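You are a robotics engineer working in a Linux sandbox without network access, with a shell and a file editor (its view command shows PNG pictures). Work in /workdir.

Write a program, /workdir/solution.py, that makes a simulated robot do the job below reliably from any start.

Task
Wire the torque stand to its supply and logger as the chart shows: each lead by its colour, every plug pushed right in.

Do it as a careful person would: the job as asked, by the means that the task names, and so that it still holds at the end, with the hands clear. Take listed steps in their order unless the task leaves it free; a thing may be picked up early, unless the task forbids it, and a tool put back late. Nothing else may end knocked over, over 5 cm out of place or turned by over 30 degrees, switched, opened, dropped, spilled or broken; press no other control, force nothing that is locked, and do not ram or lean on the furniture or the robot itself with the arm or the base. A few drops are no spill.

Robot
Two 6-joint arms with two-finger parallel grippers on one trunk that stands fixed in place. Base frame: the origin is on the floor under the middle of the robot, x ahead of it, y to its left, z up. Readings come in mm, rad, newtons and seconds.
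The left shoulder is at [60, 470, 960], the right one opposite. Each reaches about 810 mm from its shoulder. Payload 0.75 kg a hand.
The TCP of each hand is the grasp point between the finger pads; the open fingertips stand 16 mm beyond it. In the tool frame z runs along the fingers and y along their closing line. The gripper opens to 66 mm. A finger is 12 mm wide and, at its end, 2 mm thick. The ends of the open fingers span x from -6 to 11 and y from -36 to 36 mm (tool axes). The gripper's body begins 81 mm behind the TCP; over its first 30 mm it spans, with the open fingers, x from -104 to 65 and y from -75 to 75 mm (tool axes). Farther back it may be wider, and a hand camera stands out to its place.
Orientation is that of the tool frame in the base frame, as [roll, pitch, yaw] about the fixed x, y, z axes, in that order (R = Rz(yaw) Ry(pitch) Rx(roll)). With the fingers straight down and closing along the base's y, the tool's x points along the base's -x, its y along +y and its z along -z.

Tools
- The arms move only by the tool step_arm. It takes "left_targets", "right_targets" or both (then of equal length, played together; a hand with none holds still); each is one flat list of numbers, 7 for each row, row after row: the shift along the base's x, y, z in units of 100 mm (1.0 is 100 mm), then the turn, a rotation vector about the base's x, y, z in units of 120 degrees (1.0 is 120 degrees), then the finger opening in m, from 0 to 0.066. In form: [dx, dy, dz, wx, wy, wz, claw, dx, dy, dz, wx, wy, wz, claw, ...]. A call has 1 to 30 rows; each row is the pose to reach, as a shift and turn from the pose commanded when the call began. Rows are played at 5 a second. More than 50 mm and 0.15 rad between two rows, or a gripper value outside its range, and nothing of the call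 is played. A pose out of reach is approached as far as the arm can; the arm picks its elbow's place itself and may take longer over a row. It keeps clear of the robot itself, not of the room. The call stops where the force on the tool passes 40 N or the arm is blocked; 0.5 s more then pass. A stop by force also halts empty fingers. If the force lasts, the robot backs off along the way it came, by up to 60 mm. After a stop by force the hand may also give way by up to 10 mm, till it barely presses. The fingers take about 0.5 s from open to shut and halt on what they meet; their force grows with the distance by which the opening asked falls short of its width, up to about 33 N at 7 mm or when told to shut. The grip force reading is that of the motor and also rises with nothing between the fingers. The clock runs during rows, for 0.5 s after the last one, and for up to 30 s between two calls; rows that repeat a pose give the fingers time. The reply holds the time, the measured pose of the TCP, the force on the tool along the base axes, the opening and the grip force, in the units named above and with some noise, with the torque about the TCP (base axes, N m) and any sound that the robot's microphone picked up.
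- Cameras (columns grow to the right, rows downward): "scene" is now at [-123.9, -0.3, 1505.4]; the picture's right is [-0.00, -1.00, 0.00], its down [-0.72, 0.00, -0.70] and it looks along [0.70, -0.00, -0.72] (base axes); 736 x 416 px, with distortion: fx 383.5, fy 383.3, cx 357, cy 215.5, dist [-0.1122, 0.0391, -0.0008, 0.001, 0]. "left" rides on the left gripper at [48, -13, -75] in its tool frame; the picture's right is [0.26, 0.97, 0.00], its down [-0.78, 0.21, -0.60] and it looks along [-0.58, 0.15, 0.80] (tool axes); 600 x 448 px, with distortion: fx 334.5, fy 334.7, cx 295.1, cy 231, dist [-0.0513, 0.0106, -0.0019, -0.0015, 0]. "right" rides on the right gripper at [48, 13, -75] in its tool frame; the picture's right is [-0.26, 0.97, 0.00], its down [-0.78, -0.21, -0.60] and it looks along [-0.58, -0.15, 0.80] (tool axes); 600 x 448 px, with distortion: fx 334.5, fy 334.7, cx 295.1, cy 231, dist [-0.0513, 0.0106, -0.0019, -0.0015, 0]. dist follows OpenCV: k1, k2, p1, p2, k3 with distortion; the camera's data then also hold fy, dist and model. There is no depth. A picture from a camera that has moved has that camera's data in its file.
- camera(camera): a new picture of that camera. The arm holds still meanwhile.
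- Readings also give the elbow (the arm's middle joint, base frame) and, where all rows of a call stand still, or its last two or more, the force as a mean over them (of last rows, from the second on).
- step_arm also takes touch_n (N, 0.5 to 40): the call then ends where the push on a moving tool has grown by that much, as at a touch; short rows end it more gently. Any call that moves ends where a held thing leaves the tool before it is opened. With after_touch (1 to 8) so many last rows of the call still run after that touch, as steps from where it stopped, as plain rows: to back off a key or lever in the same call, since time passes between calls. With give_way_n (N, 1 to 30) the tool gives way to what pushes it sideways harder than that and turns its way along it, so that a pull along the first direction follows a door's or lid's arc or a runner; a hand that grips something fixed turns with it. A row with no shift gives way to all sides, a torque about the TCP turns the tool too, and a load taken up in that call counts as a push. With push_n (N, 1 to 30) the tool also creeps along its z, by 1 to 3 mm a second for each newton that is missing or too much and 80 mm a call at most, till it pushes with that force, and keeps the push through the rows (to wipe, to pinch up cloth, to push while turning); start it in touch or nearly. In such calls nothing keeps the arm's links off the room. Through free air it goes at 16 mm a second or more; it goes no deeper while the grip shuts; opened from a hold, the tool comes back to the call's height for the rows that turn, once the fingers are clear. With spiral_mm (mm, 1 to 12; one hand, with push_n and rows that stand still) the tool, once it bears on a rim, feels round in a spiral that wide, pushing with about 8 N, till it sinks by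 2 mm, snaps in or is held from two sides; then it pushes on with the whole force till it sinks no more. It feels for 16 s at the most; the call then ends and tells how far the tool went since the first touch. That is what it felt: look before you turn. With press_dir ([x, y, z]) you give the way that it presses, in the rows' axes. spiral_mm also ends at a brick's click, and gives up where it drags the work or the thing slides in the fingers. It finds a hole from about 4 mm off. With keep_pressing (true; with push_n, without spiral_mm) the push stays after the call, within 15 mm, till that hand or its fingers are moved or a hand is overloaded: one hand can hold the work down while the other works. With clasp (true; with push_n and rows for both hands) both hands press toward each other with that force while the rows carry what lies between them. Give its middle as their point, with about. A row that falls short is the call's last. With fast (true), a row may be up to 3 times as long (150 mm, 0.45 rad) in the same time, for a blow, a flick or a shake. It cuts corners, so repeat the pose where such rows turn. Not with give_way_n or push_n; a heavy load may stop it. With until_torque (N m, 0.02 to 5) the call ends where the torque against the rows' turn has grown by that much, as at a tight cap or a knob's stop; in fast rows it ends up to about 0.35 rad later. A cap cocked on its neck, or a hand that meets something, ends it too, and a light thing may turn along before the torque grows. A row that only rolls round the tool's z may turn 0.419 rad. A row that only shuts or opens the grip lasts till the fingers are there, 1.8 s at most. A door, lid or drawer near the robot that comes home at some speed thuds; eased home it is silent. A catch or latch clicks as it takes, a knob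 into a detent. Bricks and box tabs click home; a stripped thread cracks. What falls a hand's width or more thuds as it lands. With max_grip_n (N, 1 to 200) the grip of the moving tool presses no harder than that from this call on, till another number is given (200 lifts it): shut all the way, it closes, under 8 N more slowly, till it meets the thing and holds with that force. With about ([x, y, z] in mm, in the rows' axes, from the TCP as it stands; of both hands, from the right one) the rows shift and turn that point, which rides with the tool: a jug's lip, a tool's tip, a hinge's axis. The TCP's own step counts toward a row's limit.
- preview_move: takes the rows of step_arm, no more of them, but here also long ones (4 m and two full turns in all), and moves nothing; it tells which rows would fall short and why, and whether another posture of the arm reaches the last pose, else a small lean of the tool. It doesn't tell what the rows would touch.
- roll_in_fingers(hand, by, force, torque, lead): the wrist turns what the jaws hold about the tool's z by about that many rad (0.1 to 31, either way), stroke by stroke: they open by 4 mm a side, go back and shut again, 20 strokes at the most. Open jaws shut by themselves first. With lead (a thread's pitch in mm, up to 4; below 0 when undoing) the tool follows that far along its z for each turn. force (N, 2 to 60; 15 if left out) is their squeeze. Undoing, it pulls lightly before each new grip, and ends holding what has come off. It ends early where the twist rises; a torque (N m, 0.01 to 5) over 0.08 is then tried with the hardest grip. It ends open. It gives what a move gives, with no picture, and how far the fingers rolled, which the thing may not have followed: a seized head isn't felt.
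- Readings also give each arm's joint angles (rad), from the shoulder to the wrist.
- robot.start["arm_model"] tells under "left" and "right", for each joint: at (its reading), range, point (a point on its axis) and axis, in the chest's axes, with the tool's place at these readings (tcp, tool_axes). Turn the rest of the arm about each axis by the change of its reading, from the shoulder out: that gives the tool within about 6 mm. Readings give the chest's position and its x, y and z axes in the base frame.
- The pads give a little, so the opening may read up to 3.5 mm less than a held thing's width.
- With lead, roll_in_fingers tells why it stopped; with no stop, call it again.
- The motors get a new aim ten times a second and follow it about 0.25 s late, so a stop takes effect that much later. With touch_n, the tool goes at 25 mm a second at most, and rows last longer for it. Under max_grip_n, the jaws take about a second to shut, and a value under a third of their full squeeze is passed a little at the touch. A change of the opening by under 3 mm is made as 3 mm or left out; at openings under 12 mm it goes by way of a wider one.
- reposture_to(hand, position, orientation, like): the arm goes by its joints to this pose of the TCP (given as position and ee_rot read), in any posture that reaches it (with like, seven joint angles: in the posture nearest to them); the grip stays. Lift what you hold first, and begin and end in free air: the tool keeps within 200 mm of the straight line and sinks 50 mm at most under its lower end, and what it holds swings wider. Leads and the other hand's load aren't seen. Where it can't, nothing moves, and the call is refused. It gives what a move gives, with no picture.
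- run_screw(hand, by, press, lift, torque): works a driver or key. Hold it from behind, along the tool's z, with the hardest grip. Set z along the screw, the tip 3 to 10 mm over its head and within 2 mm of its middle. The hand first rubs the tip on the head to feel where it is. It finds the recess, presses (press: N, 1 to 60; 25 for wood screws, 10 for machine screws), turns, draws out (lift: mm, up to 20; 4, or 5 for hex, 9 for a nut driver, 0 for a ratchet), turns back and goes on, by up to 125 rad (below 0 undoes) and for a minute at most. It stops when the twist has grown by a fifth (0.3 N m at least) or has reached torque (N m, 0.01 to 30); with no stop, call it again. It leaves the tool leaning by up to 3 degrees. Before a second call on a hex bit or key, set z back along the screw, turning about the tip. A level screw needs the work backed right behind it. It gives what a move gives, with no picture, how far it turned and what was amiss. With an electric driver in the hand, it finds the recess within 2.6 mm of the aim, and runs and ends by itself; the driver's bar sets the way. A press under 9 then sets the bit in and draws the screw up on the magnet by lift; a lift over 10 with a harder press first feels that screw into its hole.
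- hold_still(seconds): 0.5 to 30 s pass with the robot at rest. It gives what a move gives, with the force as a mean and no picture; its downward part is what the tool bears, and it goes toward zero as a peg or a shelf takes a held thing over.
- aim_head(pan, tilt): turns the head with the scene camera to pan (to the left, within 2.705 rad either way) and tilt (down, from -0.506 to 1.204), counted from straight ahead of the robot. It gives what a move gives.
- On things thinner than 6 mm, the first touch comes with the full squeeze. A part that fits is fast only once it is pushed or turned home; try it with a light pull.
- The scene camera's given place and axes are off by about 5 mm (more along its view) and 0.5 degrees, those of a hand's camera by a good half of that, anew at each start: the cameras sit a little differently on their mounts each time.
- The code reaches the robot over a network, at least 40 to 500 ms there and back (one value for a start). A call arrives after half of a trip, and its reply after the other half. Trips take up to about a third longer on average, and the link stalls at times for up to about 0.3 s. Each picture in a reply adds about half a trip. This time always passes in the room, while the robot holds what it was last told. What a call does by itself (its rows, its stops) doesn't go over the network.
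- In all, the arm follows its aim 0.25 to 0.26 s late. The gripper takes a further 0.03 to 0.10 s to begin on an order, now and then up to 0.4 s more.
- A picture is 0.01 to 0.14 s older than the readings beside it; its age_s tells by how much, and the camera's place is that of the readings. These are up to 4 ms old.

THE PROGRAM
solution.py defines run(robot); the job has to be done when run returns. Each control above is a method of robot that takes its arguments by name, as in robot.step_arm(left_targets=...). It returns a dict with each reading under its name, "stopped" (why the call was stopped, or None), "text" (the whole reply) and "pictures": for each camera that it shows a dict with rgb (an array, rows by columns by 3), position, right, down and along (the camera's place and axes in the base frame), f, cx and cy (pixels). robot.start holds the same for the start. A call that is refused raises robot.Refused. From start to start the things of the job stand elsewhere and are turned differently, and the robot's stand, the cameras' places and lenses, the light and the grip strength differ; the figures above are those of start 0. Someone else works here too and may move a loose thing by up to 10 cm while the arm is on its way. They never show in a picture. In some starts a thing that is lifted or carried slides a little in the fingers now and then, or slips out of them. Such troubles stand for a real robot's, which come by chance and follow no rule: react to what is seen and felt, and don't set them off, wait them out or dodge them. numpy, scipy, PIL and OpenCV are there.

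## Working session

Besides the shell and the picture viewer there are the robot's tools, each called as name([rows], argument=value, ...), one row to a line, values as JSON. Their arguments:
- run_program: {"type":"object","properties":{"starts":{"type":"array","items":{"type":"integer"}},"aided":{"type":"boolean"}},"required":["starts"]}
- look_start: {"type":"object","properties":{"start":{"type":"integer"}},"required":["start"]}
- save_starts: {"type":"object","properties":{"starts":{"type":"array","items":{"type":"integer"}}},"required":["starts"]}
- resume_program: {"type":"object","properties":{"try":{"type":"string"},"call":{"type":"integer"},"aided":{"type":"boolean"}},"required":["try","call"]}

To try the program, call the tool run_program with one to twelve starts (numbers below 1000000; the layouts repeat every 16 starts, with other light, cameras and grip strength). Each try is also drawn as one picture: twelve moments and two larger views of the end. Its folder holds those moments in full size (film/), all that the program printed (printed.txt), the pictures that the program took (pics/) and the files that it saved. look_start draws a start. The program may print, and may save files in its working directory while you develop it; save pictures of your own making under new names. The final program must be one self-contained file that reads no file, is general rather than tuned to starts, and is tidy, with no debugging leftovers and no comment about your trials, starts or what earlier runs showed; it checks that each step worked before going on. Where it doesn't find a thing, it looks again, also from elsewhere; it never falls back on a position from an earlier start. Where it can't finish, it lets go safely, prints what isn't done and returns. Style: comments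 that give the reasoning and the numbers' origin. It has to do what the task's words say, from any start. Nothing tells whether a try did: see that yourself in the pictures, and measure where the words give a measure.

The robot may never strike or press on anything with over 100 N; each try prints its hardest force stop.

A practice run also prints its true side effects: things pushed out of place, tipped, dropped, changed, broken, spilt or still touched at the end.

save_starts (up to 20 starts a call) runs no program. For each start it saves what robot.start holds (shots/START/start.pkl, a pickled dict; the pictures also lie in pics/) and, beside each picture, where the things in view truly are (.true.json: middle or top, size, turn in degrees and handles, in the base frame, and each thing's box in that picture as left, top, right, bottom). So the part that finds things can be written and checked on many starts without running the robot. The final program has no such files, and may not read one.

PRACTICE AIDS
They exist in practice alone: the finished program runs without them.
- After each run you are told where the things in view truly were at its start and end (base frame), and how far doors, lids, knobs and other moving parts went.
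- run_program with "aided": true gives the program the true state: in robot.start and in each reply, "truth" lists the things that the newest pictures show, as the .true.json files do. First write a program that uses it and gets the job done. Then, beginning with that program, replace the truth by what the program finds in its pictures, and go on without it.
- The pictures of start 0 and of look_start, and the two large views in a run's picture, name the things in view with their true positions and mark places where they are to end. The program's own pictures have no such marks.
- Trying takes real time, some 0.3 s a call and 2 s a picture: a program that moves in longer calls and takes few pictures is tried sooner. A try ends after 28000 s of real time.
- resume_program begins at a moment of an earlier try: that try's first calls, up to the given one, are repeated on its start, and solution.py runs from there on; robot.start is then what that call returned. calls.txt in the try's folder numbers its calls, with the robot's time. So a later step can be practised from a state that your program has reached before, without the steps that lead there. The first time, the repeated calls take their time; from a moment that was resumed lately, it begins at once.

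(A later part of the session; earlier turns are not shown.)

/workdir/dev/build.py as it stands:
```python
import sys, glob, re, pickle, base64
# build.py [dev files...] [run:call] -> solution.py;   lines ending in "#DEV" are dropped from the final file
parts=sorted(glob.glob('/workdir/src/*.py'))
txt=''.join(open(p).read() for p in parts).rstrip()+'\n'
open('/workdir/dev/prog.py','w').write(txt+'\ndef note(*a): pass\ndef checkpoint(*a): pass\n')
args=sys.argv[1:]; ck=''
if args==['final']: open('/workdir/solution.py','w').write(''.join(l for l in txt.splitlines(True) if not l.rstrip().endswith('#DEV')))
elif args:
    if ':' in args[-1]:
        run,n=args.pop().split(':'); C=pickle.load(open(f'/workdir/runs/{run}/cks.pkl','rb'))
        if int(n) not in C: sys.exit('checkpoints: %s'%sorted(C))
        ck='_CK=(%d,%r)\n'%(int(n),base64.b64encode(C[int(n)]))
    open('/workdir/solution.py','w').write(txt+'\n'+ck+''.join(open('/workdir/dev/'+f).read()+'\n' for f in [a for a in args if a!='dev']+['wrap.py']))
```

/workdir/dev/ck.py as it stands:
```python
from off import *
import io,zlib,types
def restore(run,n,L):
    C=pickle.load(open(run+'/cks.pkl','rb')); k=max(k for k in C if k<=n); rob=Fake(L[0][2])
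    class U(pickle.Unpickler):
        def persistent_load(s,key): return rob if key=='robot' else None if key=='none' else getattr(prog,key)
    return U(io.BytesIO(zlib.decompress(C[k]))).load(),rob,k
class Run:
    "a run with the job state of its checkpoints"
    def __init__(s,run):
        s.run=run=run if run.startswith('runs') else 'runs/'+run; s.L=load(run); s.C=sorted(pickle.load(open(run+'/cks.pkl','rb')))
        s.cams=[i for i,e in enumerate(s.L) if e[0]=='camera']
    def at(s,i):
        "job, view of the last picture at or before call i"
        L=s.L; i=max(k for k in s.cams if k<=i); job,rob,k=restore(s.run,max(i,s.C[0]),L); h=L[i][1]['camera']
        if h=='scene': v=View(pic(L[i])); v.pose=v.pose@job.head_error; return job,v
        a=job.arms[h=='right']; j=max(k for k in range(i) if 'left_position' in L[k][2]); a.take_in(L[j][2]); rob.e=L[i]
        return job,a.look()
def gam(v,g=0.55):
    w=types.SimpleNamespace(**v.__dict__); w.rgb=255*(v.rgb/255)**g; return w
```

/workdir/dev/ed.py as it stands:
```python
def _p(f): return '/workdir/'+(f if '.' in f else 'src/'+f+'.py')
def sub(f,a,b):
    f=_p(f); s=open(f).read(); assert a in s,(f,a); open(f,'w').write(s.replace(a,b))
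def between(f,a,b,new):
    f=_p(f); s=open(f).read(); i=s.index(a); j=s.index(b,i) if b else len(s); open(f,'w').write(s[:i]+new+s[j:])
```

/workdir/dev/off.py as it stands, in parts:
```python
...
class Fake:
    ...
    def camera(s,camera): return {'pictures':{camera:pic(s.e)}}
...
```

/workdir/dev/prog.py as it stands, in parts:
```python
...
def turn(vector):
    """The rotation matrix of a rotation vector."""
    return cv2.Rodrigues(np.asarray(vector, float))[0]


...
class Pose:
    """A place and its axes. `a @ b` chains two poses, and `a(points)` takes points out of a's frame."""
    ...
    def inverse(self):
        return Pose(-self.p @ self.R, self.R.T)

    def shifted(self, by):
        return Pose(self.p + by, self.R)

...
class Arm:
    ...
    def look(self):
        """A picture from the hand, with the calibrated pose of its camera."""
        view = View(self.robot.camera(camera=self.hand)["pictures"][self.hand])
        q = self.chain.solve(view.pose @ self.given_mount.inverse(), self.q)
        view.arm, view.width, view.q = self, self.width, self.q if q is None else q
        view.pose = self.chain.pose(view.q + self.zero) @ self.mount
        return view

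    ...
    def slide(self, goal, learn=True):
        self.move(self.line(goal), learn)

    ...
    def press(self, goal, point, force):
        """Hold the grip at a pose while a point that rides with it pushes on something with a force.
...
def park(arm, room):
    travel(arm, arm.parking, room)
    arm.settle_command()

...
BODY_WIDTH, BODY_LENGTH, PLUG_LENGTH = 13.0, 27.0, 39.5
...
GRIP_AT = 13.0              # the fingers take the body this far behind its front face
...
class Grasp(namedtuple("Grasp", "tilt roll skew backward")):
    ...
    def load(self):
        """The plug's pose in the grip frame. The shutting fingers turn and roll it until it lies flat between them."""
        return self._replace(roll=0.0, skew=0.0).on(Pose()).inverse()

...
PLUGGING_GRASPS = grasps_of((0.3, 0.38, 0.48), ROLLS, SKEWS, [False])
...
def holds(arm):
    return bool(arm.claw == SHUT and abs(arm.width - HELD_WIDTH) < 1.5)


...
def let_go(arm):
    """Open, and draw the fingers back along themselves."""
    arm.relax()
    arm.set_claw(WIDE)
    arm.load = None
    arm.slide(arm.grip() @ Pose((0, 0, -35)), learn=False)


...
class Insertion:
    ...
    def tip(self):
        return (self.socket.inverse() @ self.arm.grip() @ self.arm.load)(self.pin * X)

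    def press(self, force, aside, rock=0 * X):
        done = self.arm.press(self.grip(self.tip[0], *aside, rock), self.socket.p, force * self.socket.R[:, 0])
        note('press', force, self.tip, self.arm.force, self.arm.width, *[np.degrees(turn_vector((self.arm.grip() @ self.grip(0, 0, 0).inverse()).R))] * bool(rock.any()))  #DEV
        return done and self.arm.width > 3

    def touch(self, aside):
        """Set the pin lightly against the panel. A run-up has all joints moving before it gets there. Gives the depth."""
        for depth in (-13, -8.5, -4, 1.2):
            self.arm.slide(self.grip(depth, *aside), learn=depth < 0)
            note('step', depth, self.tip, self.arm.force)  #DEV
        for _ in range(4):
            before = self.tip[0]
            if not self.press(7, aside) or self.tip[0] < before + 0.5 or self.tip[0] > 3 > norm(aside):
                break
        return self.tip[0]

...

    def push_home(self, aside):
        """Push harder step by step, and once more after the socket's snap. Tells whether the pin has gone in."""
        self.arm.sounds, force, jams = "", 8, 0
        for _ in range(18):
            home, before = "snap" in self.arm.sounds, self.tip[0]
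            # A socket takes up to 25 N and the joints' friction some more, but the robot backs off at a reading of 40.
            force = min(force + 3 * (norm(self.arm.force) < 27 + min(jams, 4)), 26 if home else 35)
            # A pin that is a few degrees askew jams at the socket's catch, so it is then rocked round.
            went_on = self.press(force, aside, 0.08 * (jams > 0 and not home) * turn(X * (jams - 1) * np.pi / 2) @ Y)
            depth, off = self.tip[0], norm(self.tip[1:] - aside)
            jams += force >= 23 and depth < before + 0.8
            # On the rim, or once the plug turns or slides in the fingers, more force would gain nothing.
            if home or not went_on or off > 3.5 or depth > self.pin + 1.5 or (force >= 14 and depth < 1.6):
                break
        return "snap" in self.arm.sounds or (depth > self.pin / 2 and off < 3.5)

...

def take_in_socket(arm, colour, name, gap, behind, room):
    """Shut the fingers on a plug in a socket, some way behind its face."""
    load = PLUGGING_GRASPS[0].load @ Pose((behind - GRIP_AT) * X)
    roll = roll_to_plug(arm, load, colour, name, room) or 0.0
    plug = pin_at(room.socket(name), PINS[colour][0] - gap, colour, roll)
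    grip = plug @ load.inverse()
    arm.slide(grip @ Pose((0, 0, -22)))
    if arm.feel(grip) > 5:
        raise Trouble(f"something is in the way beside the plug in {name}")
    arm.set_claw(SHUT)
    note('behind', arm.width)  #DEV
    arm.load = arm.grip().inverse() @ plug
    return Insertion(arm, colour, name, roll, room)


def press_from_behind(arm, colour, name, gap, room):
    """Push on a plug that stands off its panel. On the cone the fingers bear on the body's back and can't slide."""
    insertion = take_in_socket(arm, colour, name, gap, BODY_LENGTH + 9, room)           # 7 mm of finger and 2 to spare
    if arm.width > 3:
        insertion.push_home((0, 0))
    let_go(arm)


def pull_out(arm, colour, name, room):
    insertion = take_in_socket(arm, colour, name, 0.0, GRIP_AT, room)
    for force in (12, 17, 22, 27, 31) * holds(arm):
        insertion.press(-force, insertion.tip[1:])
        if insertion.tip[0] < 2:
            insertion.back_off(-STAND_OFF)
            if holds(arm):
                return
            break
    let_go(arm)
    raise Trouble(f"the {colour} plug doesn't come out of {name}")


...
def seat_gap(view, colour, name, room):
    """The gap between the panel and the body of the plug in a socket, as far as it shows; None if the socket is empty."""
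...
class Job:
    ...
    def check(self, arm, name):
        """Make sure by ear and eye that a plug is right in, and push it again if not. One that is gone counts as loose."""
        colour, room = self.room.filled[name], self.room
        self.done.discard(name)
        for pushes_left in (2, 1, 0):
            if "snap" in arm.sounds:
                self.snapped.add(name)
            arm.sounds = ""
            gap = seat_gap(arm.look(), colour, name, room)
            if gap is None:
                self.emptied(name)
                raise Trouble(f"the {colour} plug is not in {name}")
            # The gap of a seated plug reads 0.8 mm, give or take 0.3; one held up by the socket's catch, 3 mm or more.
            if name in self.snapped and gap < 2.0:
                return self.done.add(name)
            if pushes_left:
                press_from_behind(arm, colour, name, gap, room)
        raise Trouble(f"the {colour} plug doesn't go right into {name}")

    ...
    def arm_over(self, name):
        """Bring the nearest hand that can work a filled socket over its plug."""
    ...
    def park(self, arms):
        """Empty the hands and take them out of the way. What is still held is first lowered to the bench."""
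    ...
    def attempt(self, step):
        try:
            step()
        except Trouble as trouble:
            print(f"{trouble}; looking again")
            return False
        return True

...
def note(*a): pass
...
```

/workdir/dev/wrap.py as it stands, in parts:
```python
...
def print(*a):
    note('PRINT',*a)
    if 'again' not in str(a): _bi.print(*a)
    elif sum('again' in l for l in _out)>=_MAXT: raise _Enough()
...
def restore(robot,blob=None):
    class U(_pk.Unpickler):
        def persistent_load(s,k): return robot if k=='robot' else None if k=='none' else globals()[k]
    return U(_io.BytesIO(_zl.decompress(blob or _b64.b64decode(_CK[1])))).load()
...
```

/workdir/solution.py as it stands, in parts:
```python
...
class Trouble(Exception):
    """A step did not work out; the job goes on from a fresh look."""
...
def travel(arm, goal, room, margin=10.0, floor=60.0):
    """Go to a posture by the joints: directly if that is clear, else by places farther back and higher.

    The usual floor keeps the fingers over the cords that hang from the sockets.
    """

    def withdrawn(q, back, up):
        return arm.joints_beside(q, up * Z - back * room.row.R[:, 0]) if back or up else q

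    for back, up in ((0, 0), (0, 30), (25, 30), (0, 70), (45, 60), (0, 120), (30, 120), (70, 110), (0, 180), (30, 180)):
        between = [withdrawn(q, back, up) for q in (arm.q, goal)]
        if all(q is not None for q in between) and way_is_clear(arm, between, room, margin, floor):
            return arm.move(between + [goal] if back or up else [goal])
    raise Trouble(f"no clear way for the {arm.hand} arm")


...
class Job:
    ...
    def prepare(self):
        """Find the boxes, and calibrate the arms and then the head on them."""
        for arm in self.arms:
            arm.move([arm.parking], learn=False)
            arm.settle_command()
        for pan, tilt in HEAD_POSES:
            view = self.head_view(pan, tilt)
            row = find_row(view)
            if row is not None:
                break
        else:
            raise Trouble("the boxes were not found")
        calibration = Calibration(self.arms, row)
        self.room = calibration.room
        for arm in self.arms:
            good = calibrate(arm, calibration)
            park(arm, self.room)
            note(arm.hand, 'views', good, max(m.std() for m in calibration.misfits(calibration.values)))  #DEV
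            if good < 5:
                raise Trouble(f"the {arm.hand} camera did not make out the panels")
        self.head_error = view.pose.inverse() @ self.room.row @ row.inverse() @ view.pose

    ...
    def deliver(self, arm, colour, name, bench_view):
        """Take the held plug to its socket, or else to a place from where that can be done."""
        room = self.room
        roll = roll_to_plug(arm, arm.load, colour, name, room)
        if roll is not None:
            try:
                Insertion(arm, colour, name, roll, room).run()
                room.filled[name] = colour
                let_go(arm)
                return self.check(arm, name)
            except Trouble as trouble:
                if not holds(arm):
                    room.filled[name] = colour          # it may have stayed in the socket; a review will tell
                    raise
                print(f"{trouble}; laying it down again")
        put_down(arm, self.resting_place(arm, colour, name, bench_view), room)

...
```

View /workdir/runs/033_start79/film.png

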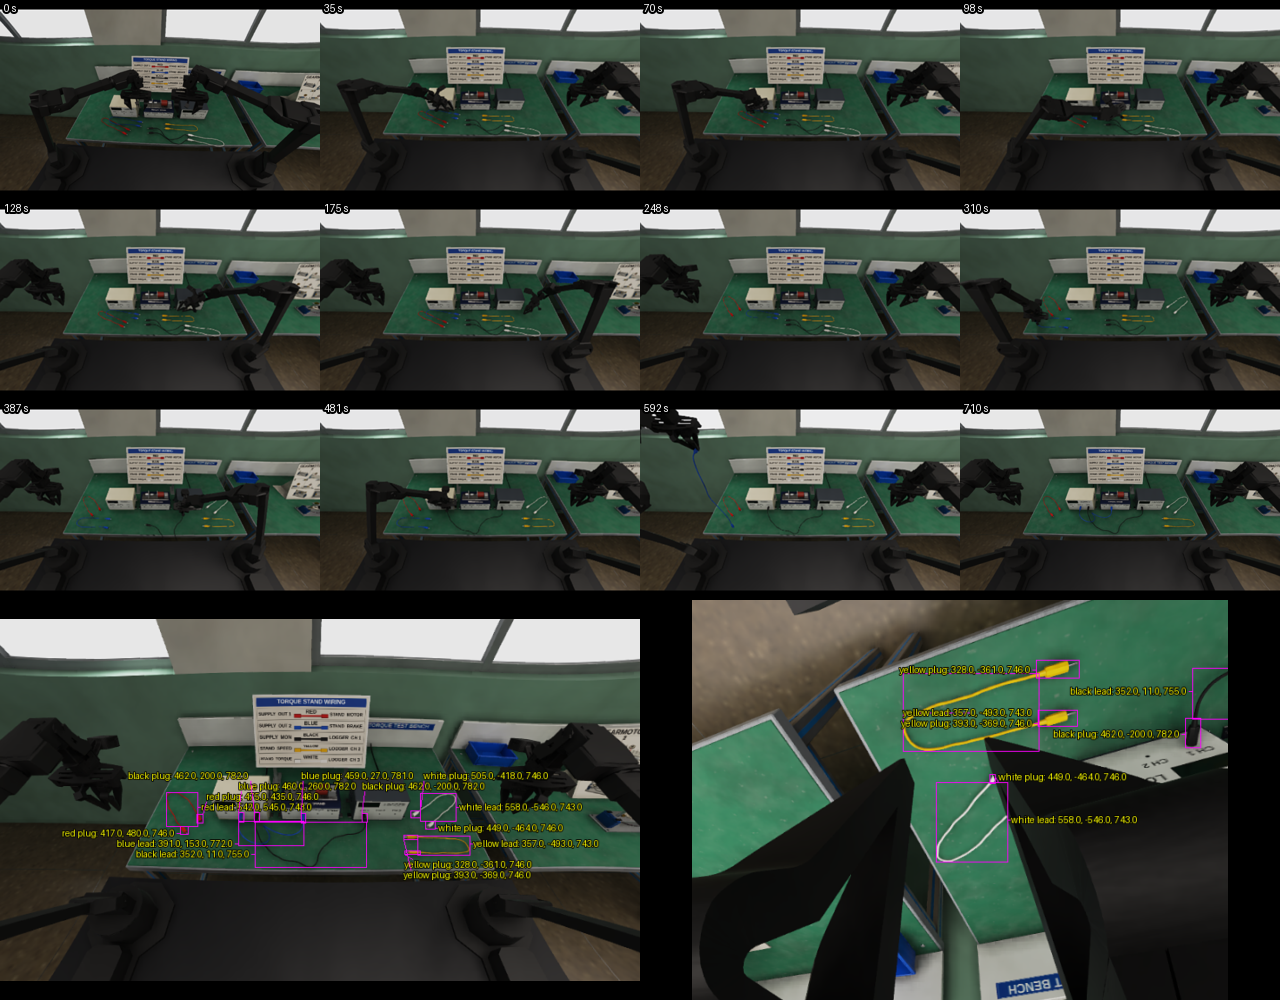

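```bash
cd /workdir; grep -h -o "heard:.*" runs/*/out.txt | sort | uniq -c; grep -n "heard:" runs/*/out.txt | grep -v "heard: snap$" | head -20; cat > /tmp/t.py <<'E'
from ck import *
R=Run('032_start77')
for i in (285,): print(R.L[i][2]['text'][640:],'\n', R.L[i][2].get('heard'))
E
PYTHONPATH=$PYTHONPATH:dev python3 /tmp/t.py
```

```text
      1 heard: pop
    469 heard: snap
      4 heard: thud
      1 heard: thud, thud
runs/019_start0/out.txt:785:[1092] TEXT heard: thud
runs/024_start7/out.txt:207:[294] TEXT heard: thud
runs/025_start1/out.txt:9:[92] TEXT heard: thud, thud
runs/030_start61/out.txt:167:[327] TEXT heard: thud
runs/030_start62/out.txt:350:[569] TEXT heard: thud
runs/033_start79/out.txt:4:[253] TEXT heard: pop
ow: [-47.0, -464.1, 1246.0]
left joints allow a turn about the tool's z of: [3.665, -2.269]
chest position: [-0.2, 0.1, 959.9]
chest axes: [[1.0, 0.0, 0.0004], [0.0, 1.0, 0.0], [-0.0004, 0.0, 1.0]]
head pan, tilt: [0.0, 0.848]
heard: snap
stops so far: 1, the hardest at 48 N
stopped in row 3 (left hand): the force on the tool passed its limit at 48 N (the readings are from after the stop); the commanded pose is now the measured one 
 snap
```

```bash
cd /workdir; PYTHONPATH=$PYTHONPATH:dev python3 dev/v.py 033_start79 2.5 3 190,120,220,230 287 330 032_start79 243; grep -h "start79" tmp/gaps.txt | head -4; grep seat runs/032_start79/out.txt | head -3
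```

```text
032_start79 160 black LOGGER_CH_1 -0.1 -0.11 -0.03 0.83 -0.43 -0.06 -0.11 0.81 -0.0 0.01 0.39 -100.0 16.0 93.0
032_start79 203 black SUPPLY_MON -1.1 0.12 0.3 0.91 -0.74 0.17 0.08 0.91 0.0 -0.02 0.04 -106.0 -14.0 101.0
032_start79 243 blue STAND_BRAKE -1.47 -0.1 -0.22 0.97 -1.19 0.1 -0.04 0.96 0.0 -0.16 -0.49 -107.0 -12.0 97.0
032_start79 398 yellow STAND_SPEED -0.49 -0.02 -0.31 0.98 -0.78 0.01 -0.19 0.98 0.0 -0.0 0.05 -101.0 14.0 92.0
[160] seat LOGGER CH 1 0.10 0.83
[203] seat SUPPLY MON 1.10 0.91
[243] seat STAND BRAKE 1.47 0.97
```

View /workdir/tmp/a.png

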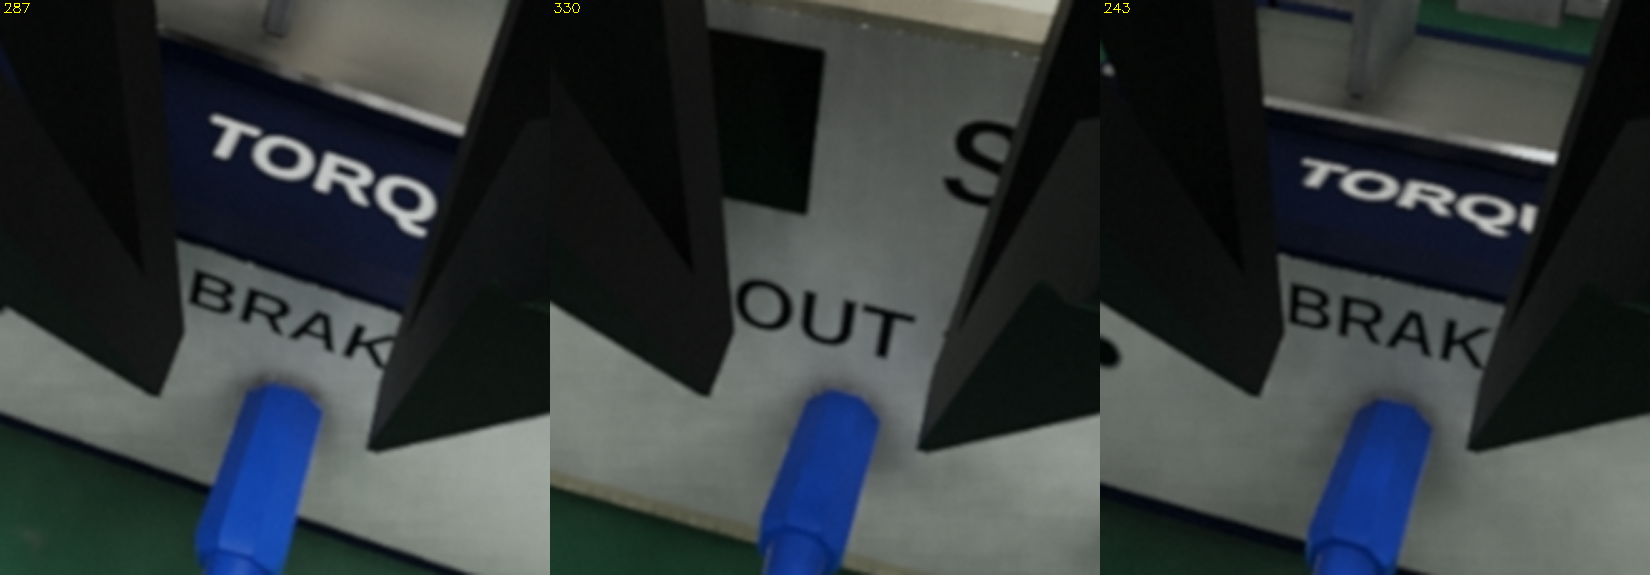

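```bash
cd /workdir; cat > /tmp/e.py <<'E'
from ed import *
sub('85_hand','def push_home(self, aside):','def push_home(self, aside, pushes=18):')
sub('85_hand','for _ in range(18):','for _ in range(pushes):')
sub('85_hand','        insertion.push_home((0, 0))\n','        insertion.push_home((0, 0), 18 if gap > 2 else 8)           # one that is past the catch won\'t snap again\n')
sub('90_job','''            # The gap of a seated plug reads 0.8 mm, give or take 0.3; one held up by the socket's catch, 3 mm or more.
            if name in self.snapped and gap < 2.0:''','''            # The gap of a seated plug reads 0.8 mm, give or take 0.3; of one held up by the socket's catch, 3 mm or more.
            if name in self.snapped and gap < (1.6 if pushes_left == 2 else 2.1):''')
E
cd dev; PYTHONPATH=$PYTHONPATH:. python3 /tmp/e.py; cd ..; cat > dev/a.py <<'E'
def run(robot):
    job=restore(robot); job.fetches=Counter(); room=job.room
    def truth():
        r=robot.camera(camera='left'); note('TRUTH',str([t for t in r.get('truth',[]) if 'blue plug' in str(t)])[:700])
    for name in ('STAND BRAKE',):
        arm=job.arm_over(name); truth(); gap=seat_gap(arm.look(),'blue',name,room)
        press_from_behind(arm,'blue',name,min(gap,1.9),room); truth(); seat_gap(arm.look(),'blue',name,room)
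        arm=job.arm_over(name); seat_gap(arm.look(),'blue',name,room)
    job.park(job.arms)
E
python3 -c "
import pickle;print(sorted(pickle.load(open('runs/033_start79/cks.pkl','rb'))))"; python3 dev/build.py a.py 033_start79:289
```

```text
[245, 289, 301]
```

resume_program(try="033_start79", call=289, aided=true)

```text
start 79: the program ran to its end; ended at 686 s after 23 calls; force stops 0; side effects: none; picture: runs/034_start79/film.png
truly, at the start (base frame, mm): red lead middle [401.0, 342.0, 743.0]; red plug middle [327.0, 233.0, 746.0], turned -26.0 degrees; red plug middle [361.0, 216.0, 746.0], turned -26.0 degrees; blue lead middle [433.0, 274.0, 744.0]; blue plug middle [394.0, 144.0, 746.0], turned -12.0 degrees; blue plug middle [432.0, 137.0, 746.0], turned -12.0 degrees; black lead middle [315.0, -91.0, 742.0]; black plug middle [340.0, 51.0, 746.0], turned 5.0 degrees; black plug middle [378.0, 54.0, 746.0], turned 5.0 degrees; yellow lead middle [395.0, -193.0, 743.0]; yellow plug middle [380.0, -64.0, 746.0], turned -2.0 degrees; yellow plug middle [418.0, -66.0, 746.0], turned -2.0 degrees; white lead middle [289.0, -349.0, 743.0]; white plug middle [295.0, -215.0, 746.0], turned -11.0 degrees; white plug middle [332.0, -222.0, 746.0], turned -11.0 degrees
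truly, at the end (base frame, mm): red lead middle [542.0, 545.0, 743.0]; red plug middle [417.0, 480.0, 746.0], turned -42.0 degrees; red plug middle [475.0, 435.0, 746.0], turned -53.0 degrees; blue lead middle [332.0, 109.0, 748.0]; blue plug middle [383.0, 258.0, 746.0], turned 149.0 degrees; blue plug middle [459.0, 27.0, 781.0], turned 90.0 degrees; black lead middle [353.0, 8.0, 756.0]; black plug middle [462.0, 200.0, 782.0], turned -90.0 degrees; black plug middle [462.0, -200.0, 782.0], turned -90.0 degrees; yellow lead middle [357.0, -493.0, 743.0]; yellow plug middle [328.0, -361.0, 746.0], turned -2.0 degrees; yellow plug middle [393.0, -369.0, 746.0], turned -1.0 degrees; white lead middle [558.0, -546.0, 743.0]; white plug middle [449.0, -464.0, 746.0], turned 39.0 degrees; white plug middle [505.0, -418.0, 746.0], turned 37.0 degrees
```

```bash
cd /workdir; grep -v " step " runs/034_start79/out.txt | cut -c1-330
```

```text
[291] TRUTH [{'name': 'blue plug', 'centre': [459.0, 27.0, 781.0], 'size': [13.0, 13.0, 50.0], 'yaw': 89.0, 'tilt': 91, 'foot_top_z': [773.0, 790.0]}]
[292] marks [-0.11 -0.11] [-0.06 -0.08] [-0.13 -0.05] [-0.19 -0.08]
[292] seat STAND BRAKE 1.41 0.99
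[295] behind 6.50
[296] press 11 [ 8.76  0.06 -0.09] [-16.71   4.29   2.44] 6.50
[297] press 14 [ 8.76  0.01 -0.09] [-20.15   6.43   2.49] 6.50
[298] press 17 [ 8.66  0.31 -0.09] [-21.37   1.96   3.22] 6.50
[299] press 20 [ 8.66  0.21 -0.09] [-24.99   5.64   3.77] 6.50
[300] press 23 [8.66 0.21 0.01] [-27.66   6.86   2.75] 6.50
[301] press 23 [ 9.09 -0.19 -1.91] [-26.52   6.65  -0.13] 6.50 [ 0.31  4.45 -0.5 ]
[302] press 26 [ 9.22  2.63 -0.05] [-31.55   4.99   3.95] 6.50 [0.07 0.85 4.95]
[303] press 26 [ 9.51 -0.33  0.1 ] [-29.27  -0.72  13.81] 6.80 [ 0.21 -3.92  0.72]
[307] TRUTH [{'name': 'blue plug', 'centre': [459.0, 27.0, 781.0], 'size': [13.0, 13.0, 50.0], 'yaw': 90.0, 'tilt': 93, 'foot_top_z': [772.0, 790.0]}]
[308] marks [ 0.09 -0.16] [-0.   -0.18] [-0.01 -0.19] [ 0.04 -0.18]
[308] seat STAND BRAKE 1.88 0.96
[310] marks [-0.07 -0.51] [-0.03 -0.45] [-0.09 -0.44] [-0.21 -0.47]
[310] seat STAND BRAKE 1.66 0.98
[312] real 66.82 cpu 2.59
```

```bash
cd /workdir; cat > /tmp/e.py <<'E'
from ed import *
sub('85_hand','def push_home(self, aside, pushes=18):','def push_home(self, aside):')
sub('85_hand','for _ in range(pushes):','for _ in range(18):')
sub('85_hand','        insertion.push_home((0, 0), 18 if gap > 2 else 8)           # one that is past the catch won\'t snap again\n','        insertion.push_home((0, 0))\n')
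sub('90_job','''            # The gap of a seated plug reads 0.8 mm, give or take 0.3; of one held up by the socket's catch, 3 mm or more.
            if name in self.snapped and gap < (1.6 if pushes_left == 2 else 2.1):''','''            # The gap of a seated plug reads up to 2 mm; that of one held up by the socket's catch, 3 mm or more.
            if name in self.snapped and gap < 2.3:''')
sub('85_hand','''            went_on = self.press(force, aside, 0.08 * (jams > 0 and not home) * turn(X * (jams - 1) * np.pi / 2) @ Y)
''','''            rock = 0.0 if home or not jams else 0.08 if holds(self.arm) else 0.05           # about 2 mm at the fingers
            went_on = self.press(force, aside, rock * turn(X * (jams - 1) * np.pi / 2) @ Y)
''')
E
cd dev; PYTHONPATH=$PYTHONPATH:. python3 /tmp/e.py; cd ..; cat > dev/a.py <<'E'
def run(robot):
    job=restore(robot); job.fetches=Counter(); room=job.room
    job.attempt(partial(job.review,'SUPPLY OUT 2'))
    job.park(job.arms)
E
python3 dev/build.py a.py 032_start77:307
```

```text
(no output)
```

resume_program(try="032_start77", call=307)

```text
start 77: the program ran to its end; ended at 639 s after 20 calls; force stops 2, the hardest at 54 N; side effects: none; picture: runs/035_start77/film.png
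truly, at the start (base frame, mm): red lead middle [340.0, 335.0, 743.0]; red plug middle [350.0, 203.0, 746.0], turned 12.0 degrees; red plug middle [387.0, 211.0, 746.0], turned 12.0 degrees; blue lead middle [473.0, 131.0, 743.0]; blue plug middle [428.0, 3.0, 746.0], turned -16.0 degrees; blue plug middle [465.0, -8.0, 746.0], turned -16.0 degrees; black lead middle [398.0, -49.0, 742.0]; black plug middle [350.0, 104.0, 746.0], turned 25.0 degrees; black plug middle [384.0, 120.0, 746.0], turned 25.0 degrees; yellow lead middle [426.0, -314.0, 743.0]; yellow plug middle [434.0, -183.0, 746.0], turned -14.0 degrees; yellow plug middle [471.0, -193.0, 746.0], turned -14.0 degrees; white lead middle [367.0, -461.0, 743.0]; white plug middle [347.0, -329.0, 746.0], turned 0.0 degrees; white plug middle [385.0, -328.0, 746.0], turned 0.0 degrees
truly, at the end (base frame, mm): red lead middle [599.0, 486.0, 743.0]; red plug middle [490.0, 401.0, 746.0], turned -39.0 degrees; red plug middle [548.0, 363.0, 746.0], turned -38.0 degrees; blue lead middle [388.0, 89.0, 757.0]; blue plug middle [509.0, -23.0, 781.0], turned 89.0 degrees; blue plug middle [509.0, 210.0, 780.0], turned 90.0 degrees; black lead middle [389.0, -46.0, 755.0]; black plug middle [512.0, 150.0, 782.0], turned -90.0 degrees; black plug middle [512.0, -250.0, 782.0], turned -90.0 degrees; yellow lead middle [396.0, -537.0, 743.0]; yellow plug middle [350.0, -409.0, 746.0], turned 4.0 degrees; yellow plug middle [404.0, -412.0, 746.0], turned 10.0 degrees; white lead middle [611.0, -584.0, 744.0]; white plug middle [490.0, -504.0, 746.0], turned 42.0 degrees; white plug middle [565.0, -461.0, 746.0], turned 44.0 degrees
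```

```bash
cd /workdir; grep -v " step " runs/035_start77/out.txt | cut -c1-200
```

```text
[309] marks [-0.21 -0.17] [-0.16 -0.12] [-0.01 -0.17]
[309] seat SUPPLY OUT 2 3.70 0.97
[312] behind 5.70
[313] press 11 [ 6.41  0.28 -0.08] [-15.23   2.24   2.3 ] 5.70
[314] press 14 [ 6.53  0.3  -0.06] [-16.48   1.2    1.74] 5.70
[315] press 17 [ 6.58  0.36 -0.26] [-19.76   1.94   2.58] 5.70
[316] press 20 [ 6.58  0.74 -0.54] [-25.42   3.3    2.8 ] 5.70
[317] press 23 [7.9  1.02 0.32] [-22.77   0.59   1.78] 5.70
[318] press 26 [9.2  0.94 0.72] [-29.06   3.03   1.59] 5.70
[319] press 26 [10.01  0.8   1.52] [-31.03   3.88   5.62] 5.30
[320] press 26 [10.04  0.75  1.41] [-32.75   4.45   5.07] 5.10
[321] STOPPED stopped in row 5 (left hand): the held thing left the tool; the commanded pose is now the measured one
[321] press 26 [33.81 14.21 14.56] [-5.99  2.22  0.99] 0.00 [-0.39  0.03  0.84]
[325] marks [-0.01 -0.19] [ 0.03 -0.18]
[325] seat SUPPLY OUT 2 1.50 0.98
[327] real 49.10 cpu 2.90
```

```bash
cd /workdir; cat > /tmp/e.py <<'E'
from ed import *
sub('85_hand','''def push_home(self, aside):
        """Push harder step by step, and once more after the socket's snap. Tells whether the pin has gone in."""''',
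'''def push_home(self, aside, snapped=False):
        """Push harder step by step, and once more after the socket's snap. Tells whether the pin has gone in."""''')
sub('85_hand','''            home, before = "snap" in self.arm.sounds, self.tip[0]
''','''            before = self.tip[0]
            home = "snap" in self.arm.sounds or (snapped and before > self.pin - 1.2)       # a socket snaps only once
''')
sub('85_hand','''def take_in_socket(arm, colour, name, gap, behind, room):
    """Shut the fingers on a plug in a socket, some way behind its face."""
    load = PLUGGING_GRASPS[0].load @ Pose((behind - GRIP_AT) * X)
''','''def take_in_socket(arm, colour, name, gap, load, room):
    """Shut the fingers on a plug that is in a socket, so that it has the pose `load` between them."""
''')
between('85_hand','def press_from_behind','''    for force in (12, 17''','''def press_from_behind(arm, colour, name, gap, snapped, room):
    """Push on a plug that stands off its panel. On the cone the fingers bear on the body's back and can't slide."""
    # 7 mm of finger and 2 to spare behind the body, and 5 mm deeper than on the bench, or they would ride up over it.
    load = PLUGGING_GRASPS[0].load @ Pose((BODY_LENGTH + 9 - GRIP_AT) * X)
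    insertion = take_in_socket(arm, colour, name, gap, load.shifted(-5 * Z), room)
    if arm.width > 3:
        insertion.push_home((0, 0), snapped)
    let_go(arm)


def pull_out(arm, colour, name, room):
    insertion = take_in_socket(arm, colour, name, 0.0, PLUGGING_GRASPS[0].load, room)
''')
sub('90_job','press_from_behind(arm, colour, name, gap, room)','press_from_behind(arm, colour, name, gap, name in self.snapped, room)')
E
cd dev; PYTHONPATH=$PYTHONPATH:. python3 /tmp/e.py; cd ..; python3 dev/build.py; cat > /tmp/t.py <<'E'
from ck import *
for deep in (0,5):
    load = (PLUGGING_GRASPS[0].load @ Pose((BODY_LENGTH + 9 - GRIP_AT) * X)).shifted(-deep*Z)
    print(load.inverse()(np.array([(-5,0,0),(5,0,0),(-9,0,-12),(-11,0,-18),(7.5,0,-12)])).round(1))
E
PYTHONPATH=$PYTHONPATH:dev python3 /tmp/t.py; python3 dev/build.py a.py 032_start77:307
```

```text
[[-29.7   0.   -2.3]
 [-39.    0.   -6. ]
 [-30.4   0.   10.3]
 [-30.8   0.   16.7]
 [-45.8   0.    4.2]]
[[-27.8   0.   -6.9]
 [-37.1   0.  -10.6]
 [-28.6   0.    5.7]
 [-29.    0.   12. ]
 [-43.9   0.   -0.4]]
```

```bash
cd /workdir; sed -i 's/BODY_LENGTH + 9 - GRIP_AT/BODY_LENGTH + 10 - GRIP_AT/; s/# 7 mm of finger and 2 to spare behind/# 8 mm of finger and 2 to spare behind/' src/85_hand.py; python3 dev/build.py a.py 032_start77:307
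```

```text
(no output)
```

resume_program(try="032_start77", call=307)

```text
start 77: the program ran to its end; ended at 636 s after 18 calls; force stops 0; side effects: none; picture: runs/036_start77/film.png
truly, at the start (base frame, mm): red lead middle [340.0, 335.0, 743.0]; red plug middle [350.0, 203.0, 746.0], turned 12.0 degrees; red plug middle [387.0, 211.0, 746.0], turned 12.0 degrees; blue lead middle [473.0, 131.0, 743.0]; blue plug middle [428.0, 3.0, 746.0], turned -16.0 degrees; blue plug middle [465.0, -8.0, 746.0], turned -16.0 degrees; black lead middle [398.0, -49.0, 742.0]; black plug middle [350.0, 104.0, 746.0], turned 25.0 degrees; black plug middle [384.0, 120.0, 746.0], turned 25.0 degrees; yellow lead middle [426.0, -314.0, 743.0]; yellow plug middle [434.0, -183.0, 746.0], turned -14.0 degrees; yellow plug middle [471.0, -193.0, 746.0], turned -14.0 degrees; white lead middle [367.0, -461.0, 743.0]; white plug middle [347.0, -329.0, 746.0], turned 0.0 degrees; white plug middle [385.0, -328.0, 746.0], turned 0.0 degrees
truly, at the end (base frame, mm): red lead middle [599.0, 486.0, 743.0]; red plug middle [490.0, 401.0, 746.0], turned -39.0 degrees; red plug middle [548.0, 363.0, 746.0], turned -38.0 degrees; blue lead middle [388.0, 89.0, 758.0]; blue plug middle [509.0, -23.0, 781.0], turned 89.0 degrees; blue plug middle [509.0, 210.0, 781.0], turned 91.0 degrees; black lead middle [389.0, -46.0, 755.0]; black plug middle [512.0, 150.0, 782.0], turned -90.0 degrees; black plug middle [512.0, -250.0, 782.0], turned -90.0 degrees; yellow lead middle [396.0, -537.0, 743.0]; yellow plug middle [350.0, -409.0, 746.0], turned 4.0 degrees; yellow plug middle [404.0, -412.0, 746.0], turned 10.0 degrees; white lead middle [611.0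, -584.0, 744.0]; white plug middle [490.0, -504.0, 746.0], turned 42.0 degrees; white plug middle [565.0, -461.0, 746.0], turned 44.0 degrees
```

```bash
cd /workdir; grep -v " step " runs/036_start77/out.txt | cut -c1-200
```

```text
[309] marks [-0.2  -0.17] [-0.17 -0.13] [ 0.   -0.17]
[309] seat SUPPLY OUT 2 3.66 0.96
[312] behind 6.20
[313] press 11 [ 6.44  0.2  -0.1 ] [-15.82   2.35   2.61] 6.20
[314] press 14 [ 6.55  0.26 -0.13] [-16.97   1.36   2.21] 6.20
[315] press 17 [ 6.53  0.03 -0.06] [-19.79   1.85   2.1 ] 6.20
[316] press 20 [ 6.54  0.22 -0.05] [-21.8    2.04   2.39] 6.20
[317] press 23 [ 6.74  0.41 -0.14] [-24.52   1.3    1.87] 6.20
[318] press 26 [9.17 0.87 1.1 ] [-26.76   2.29   0.23] 6.20 [-0.03  2.25 -0.11]
[319] press 26 [ 9.77  1.52 -0.04] [-32.08  -0.1    7.38] 6.40
[323] marks [ 0.02 -0.26] [ 0.07 -0.23] [ 0.19 -0.26] [ 0.1  -0.24]
[323] seat SUPPLY OUT 2 1.75 0.93
[325] real 45.85 cpu 1.74
```

```bash
cd /workdir; cat > /tmp/e.py <<'E'
from ed import *
sub('45_clear','''    for back, up in ((0, 0), (0, 30)''','''    if goal is None:
        raise Trouble(f"the {arm.hand} arm does not reach")
    for back, up in ((0, 0), (0, 30)''')
sub('90_job','''                except Trouble as trouble:
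                    print(f"{trouble}; trying again")''','''                except (Trouble, self.robot.Refused) as trouble:
                    print(f"{trouble}; trying again")''')
sub('90_job','''        except Trouble as trouble:
            print(f"{trouble}; looking again")''','''        except (Trouble, self.robot.Refused) as trouble:
            print(f"{trouble}; looking again")''')
sub('90_job','''            park(arm, self.room)
            note(arm.hand, 'views\'''','''            self.park([arm])
            note(arm.hand, 'views\'''')
E
cd dev; PYTHONPATH=$PYTHONPATH:. python3 /tmp/e.py; cd ..; cp -r src bak/src11; python3 dev/build.py dev; python3 -m pyflakes solution.py 2>/dev/null | head
```

```text
(no output)
```

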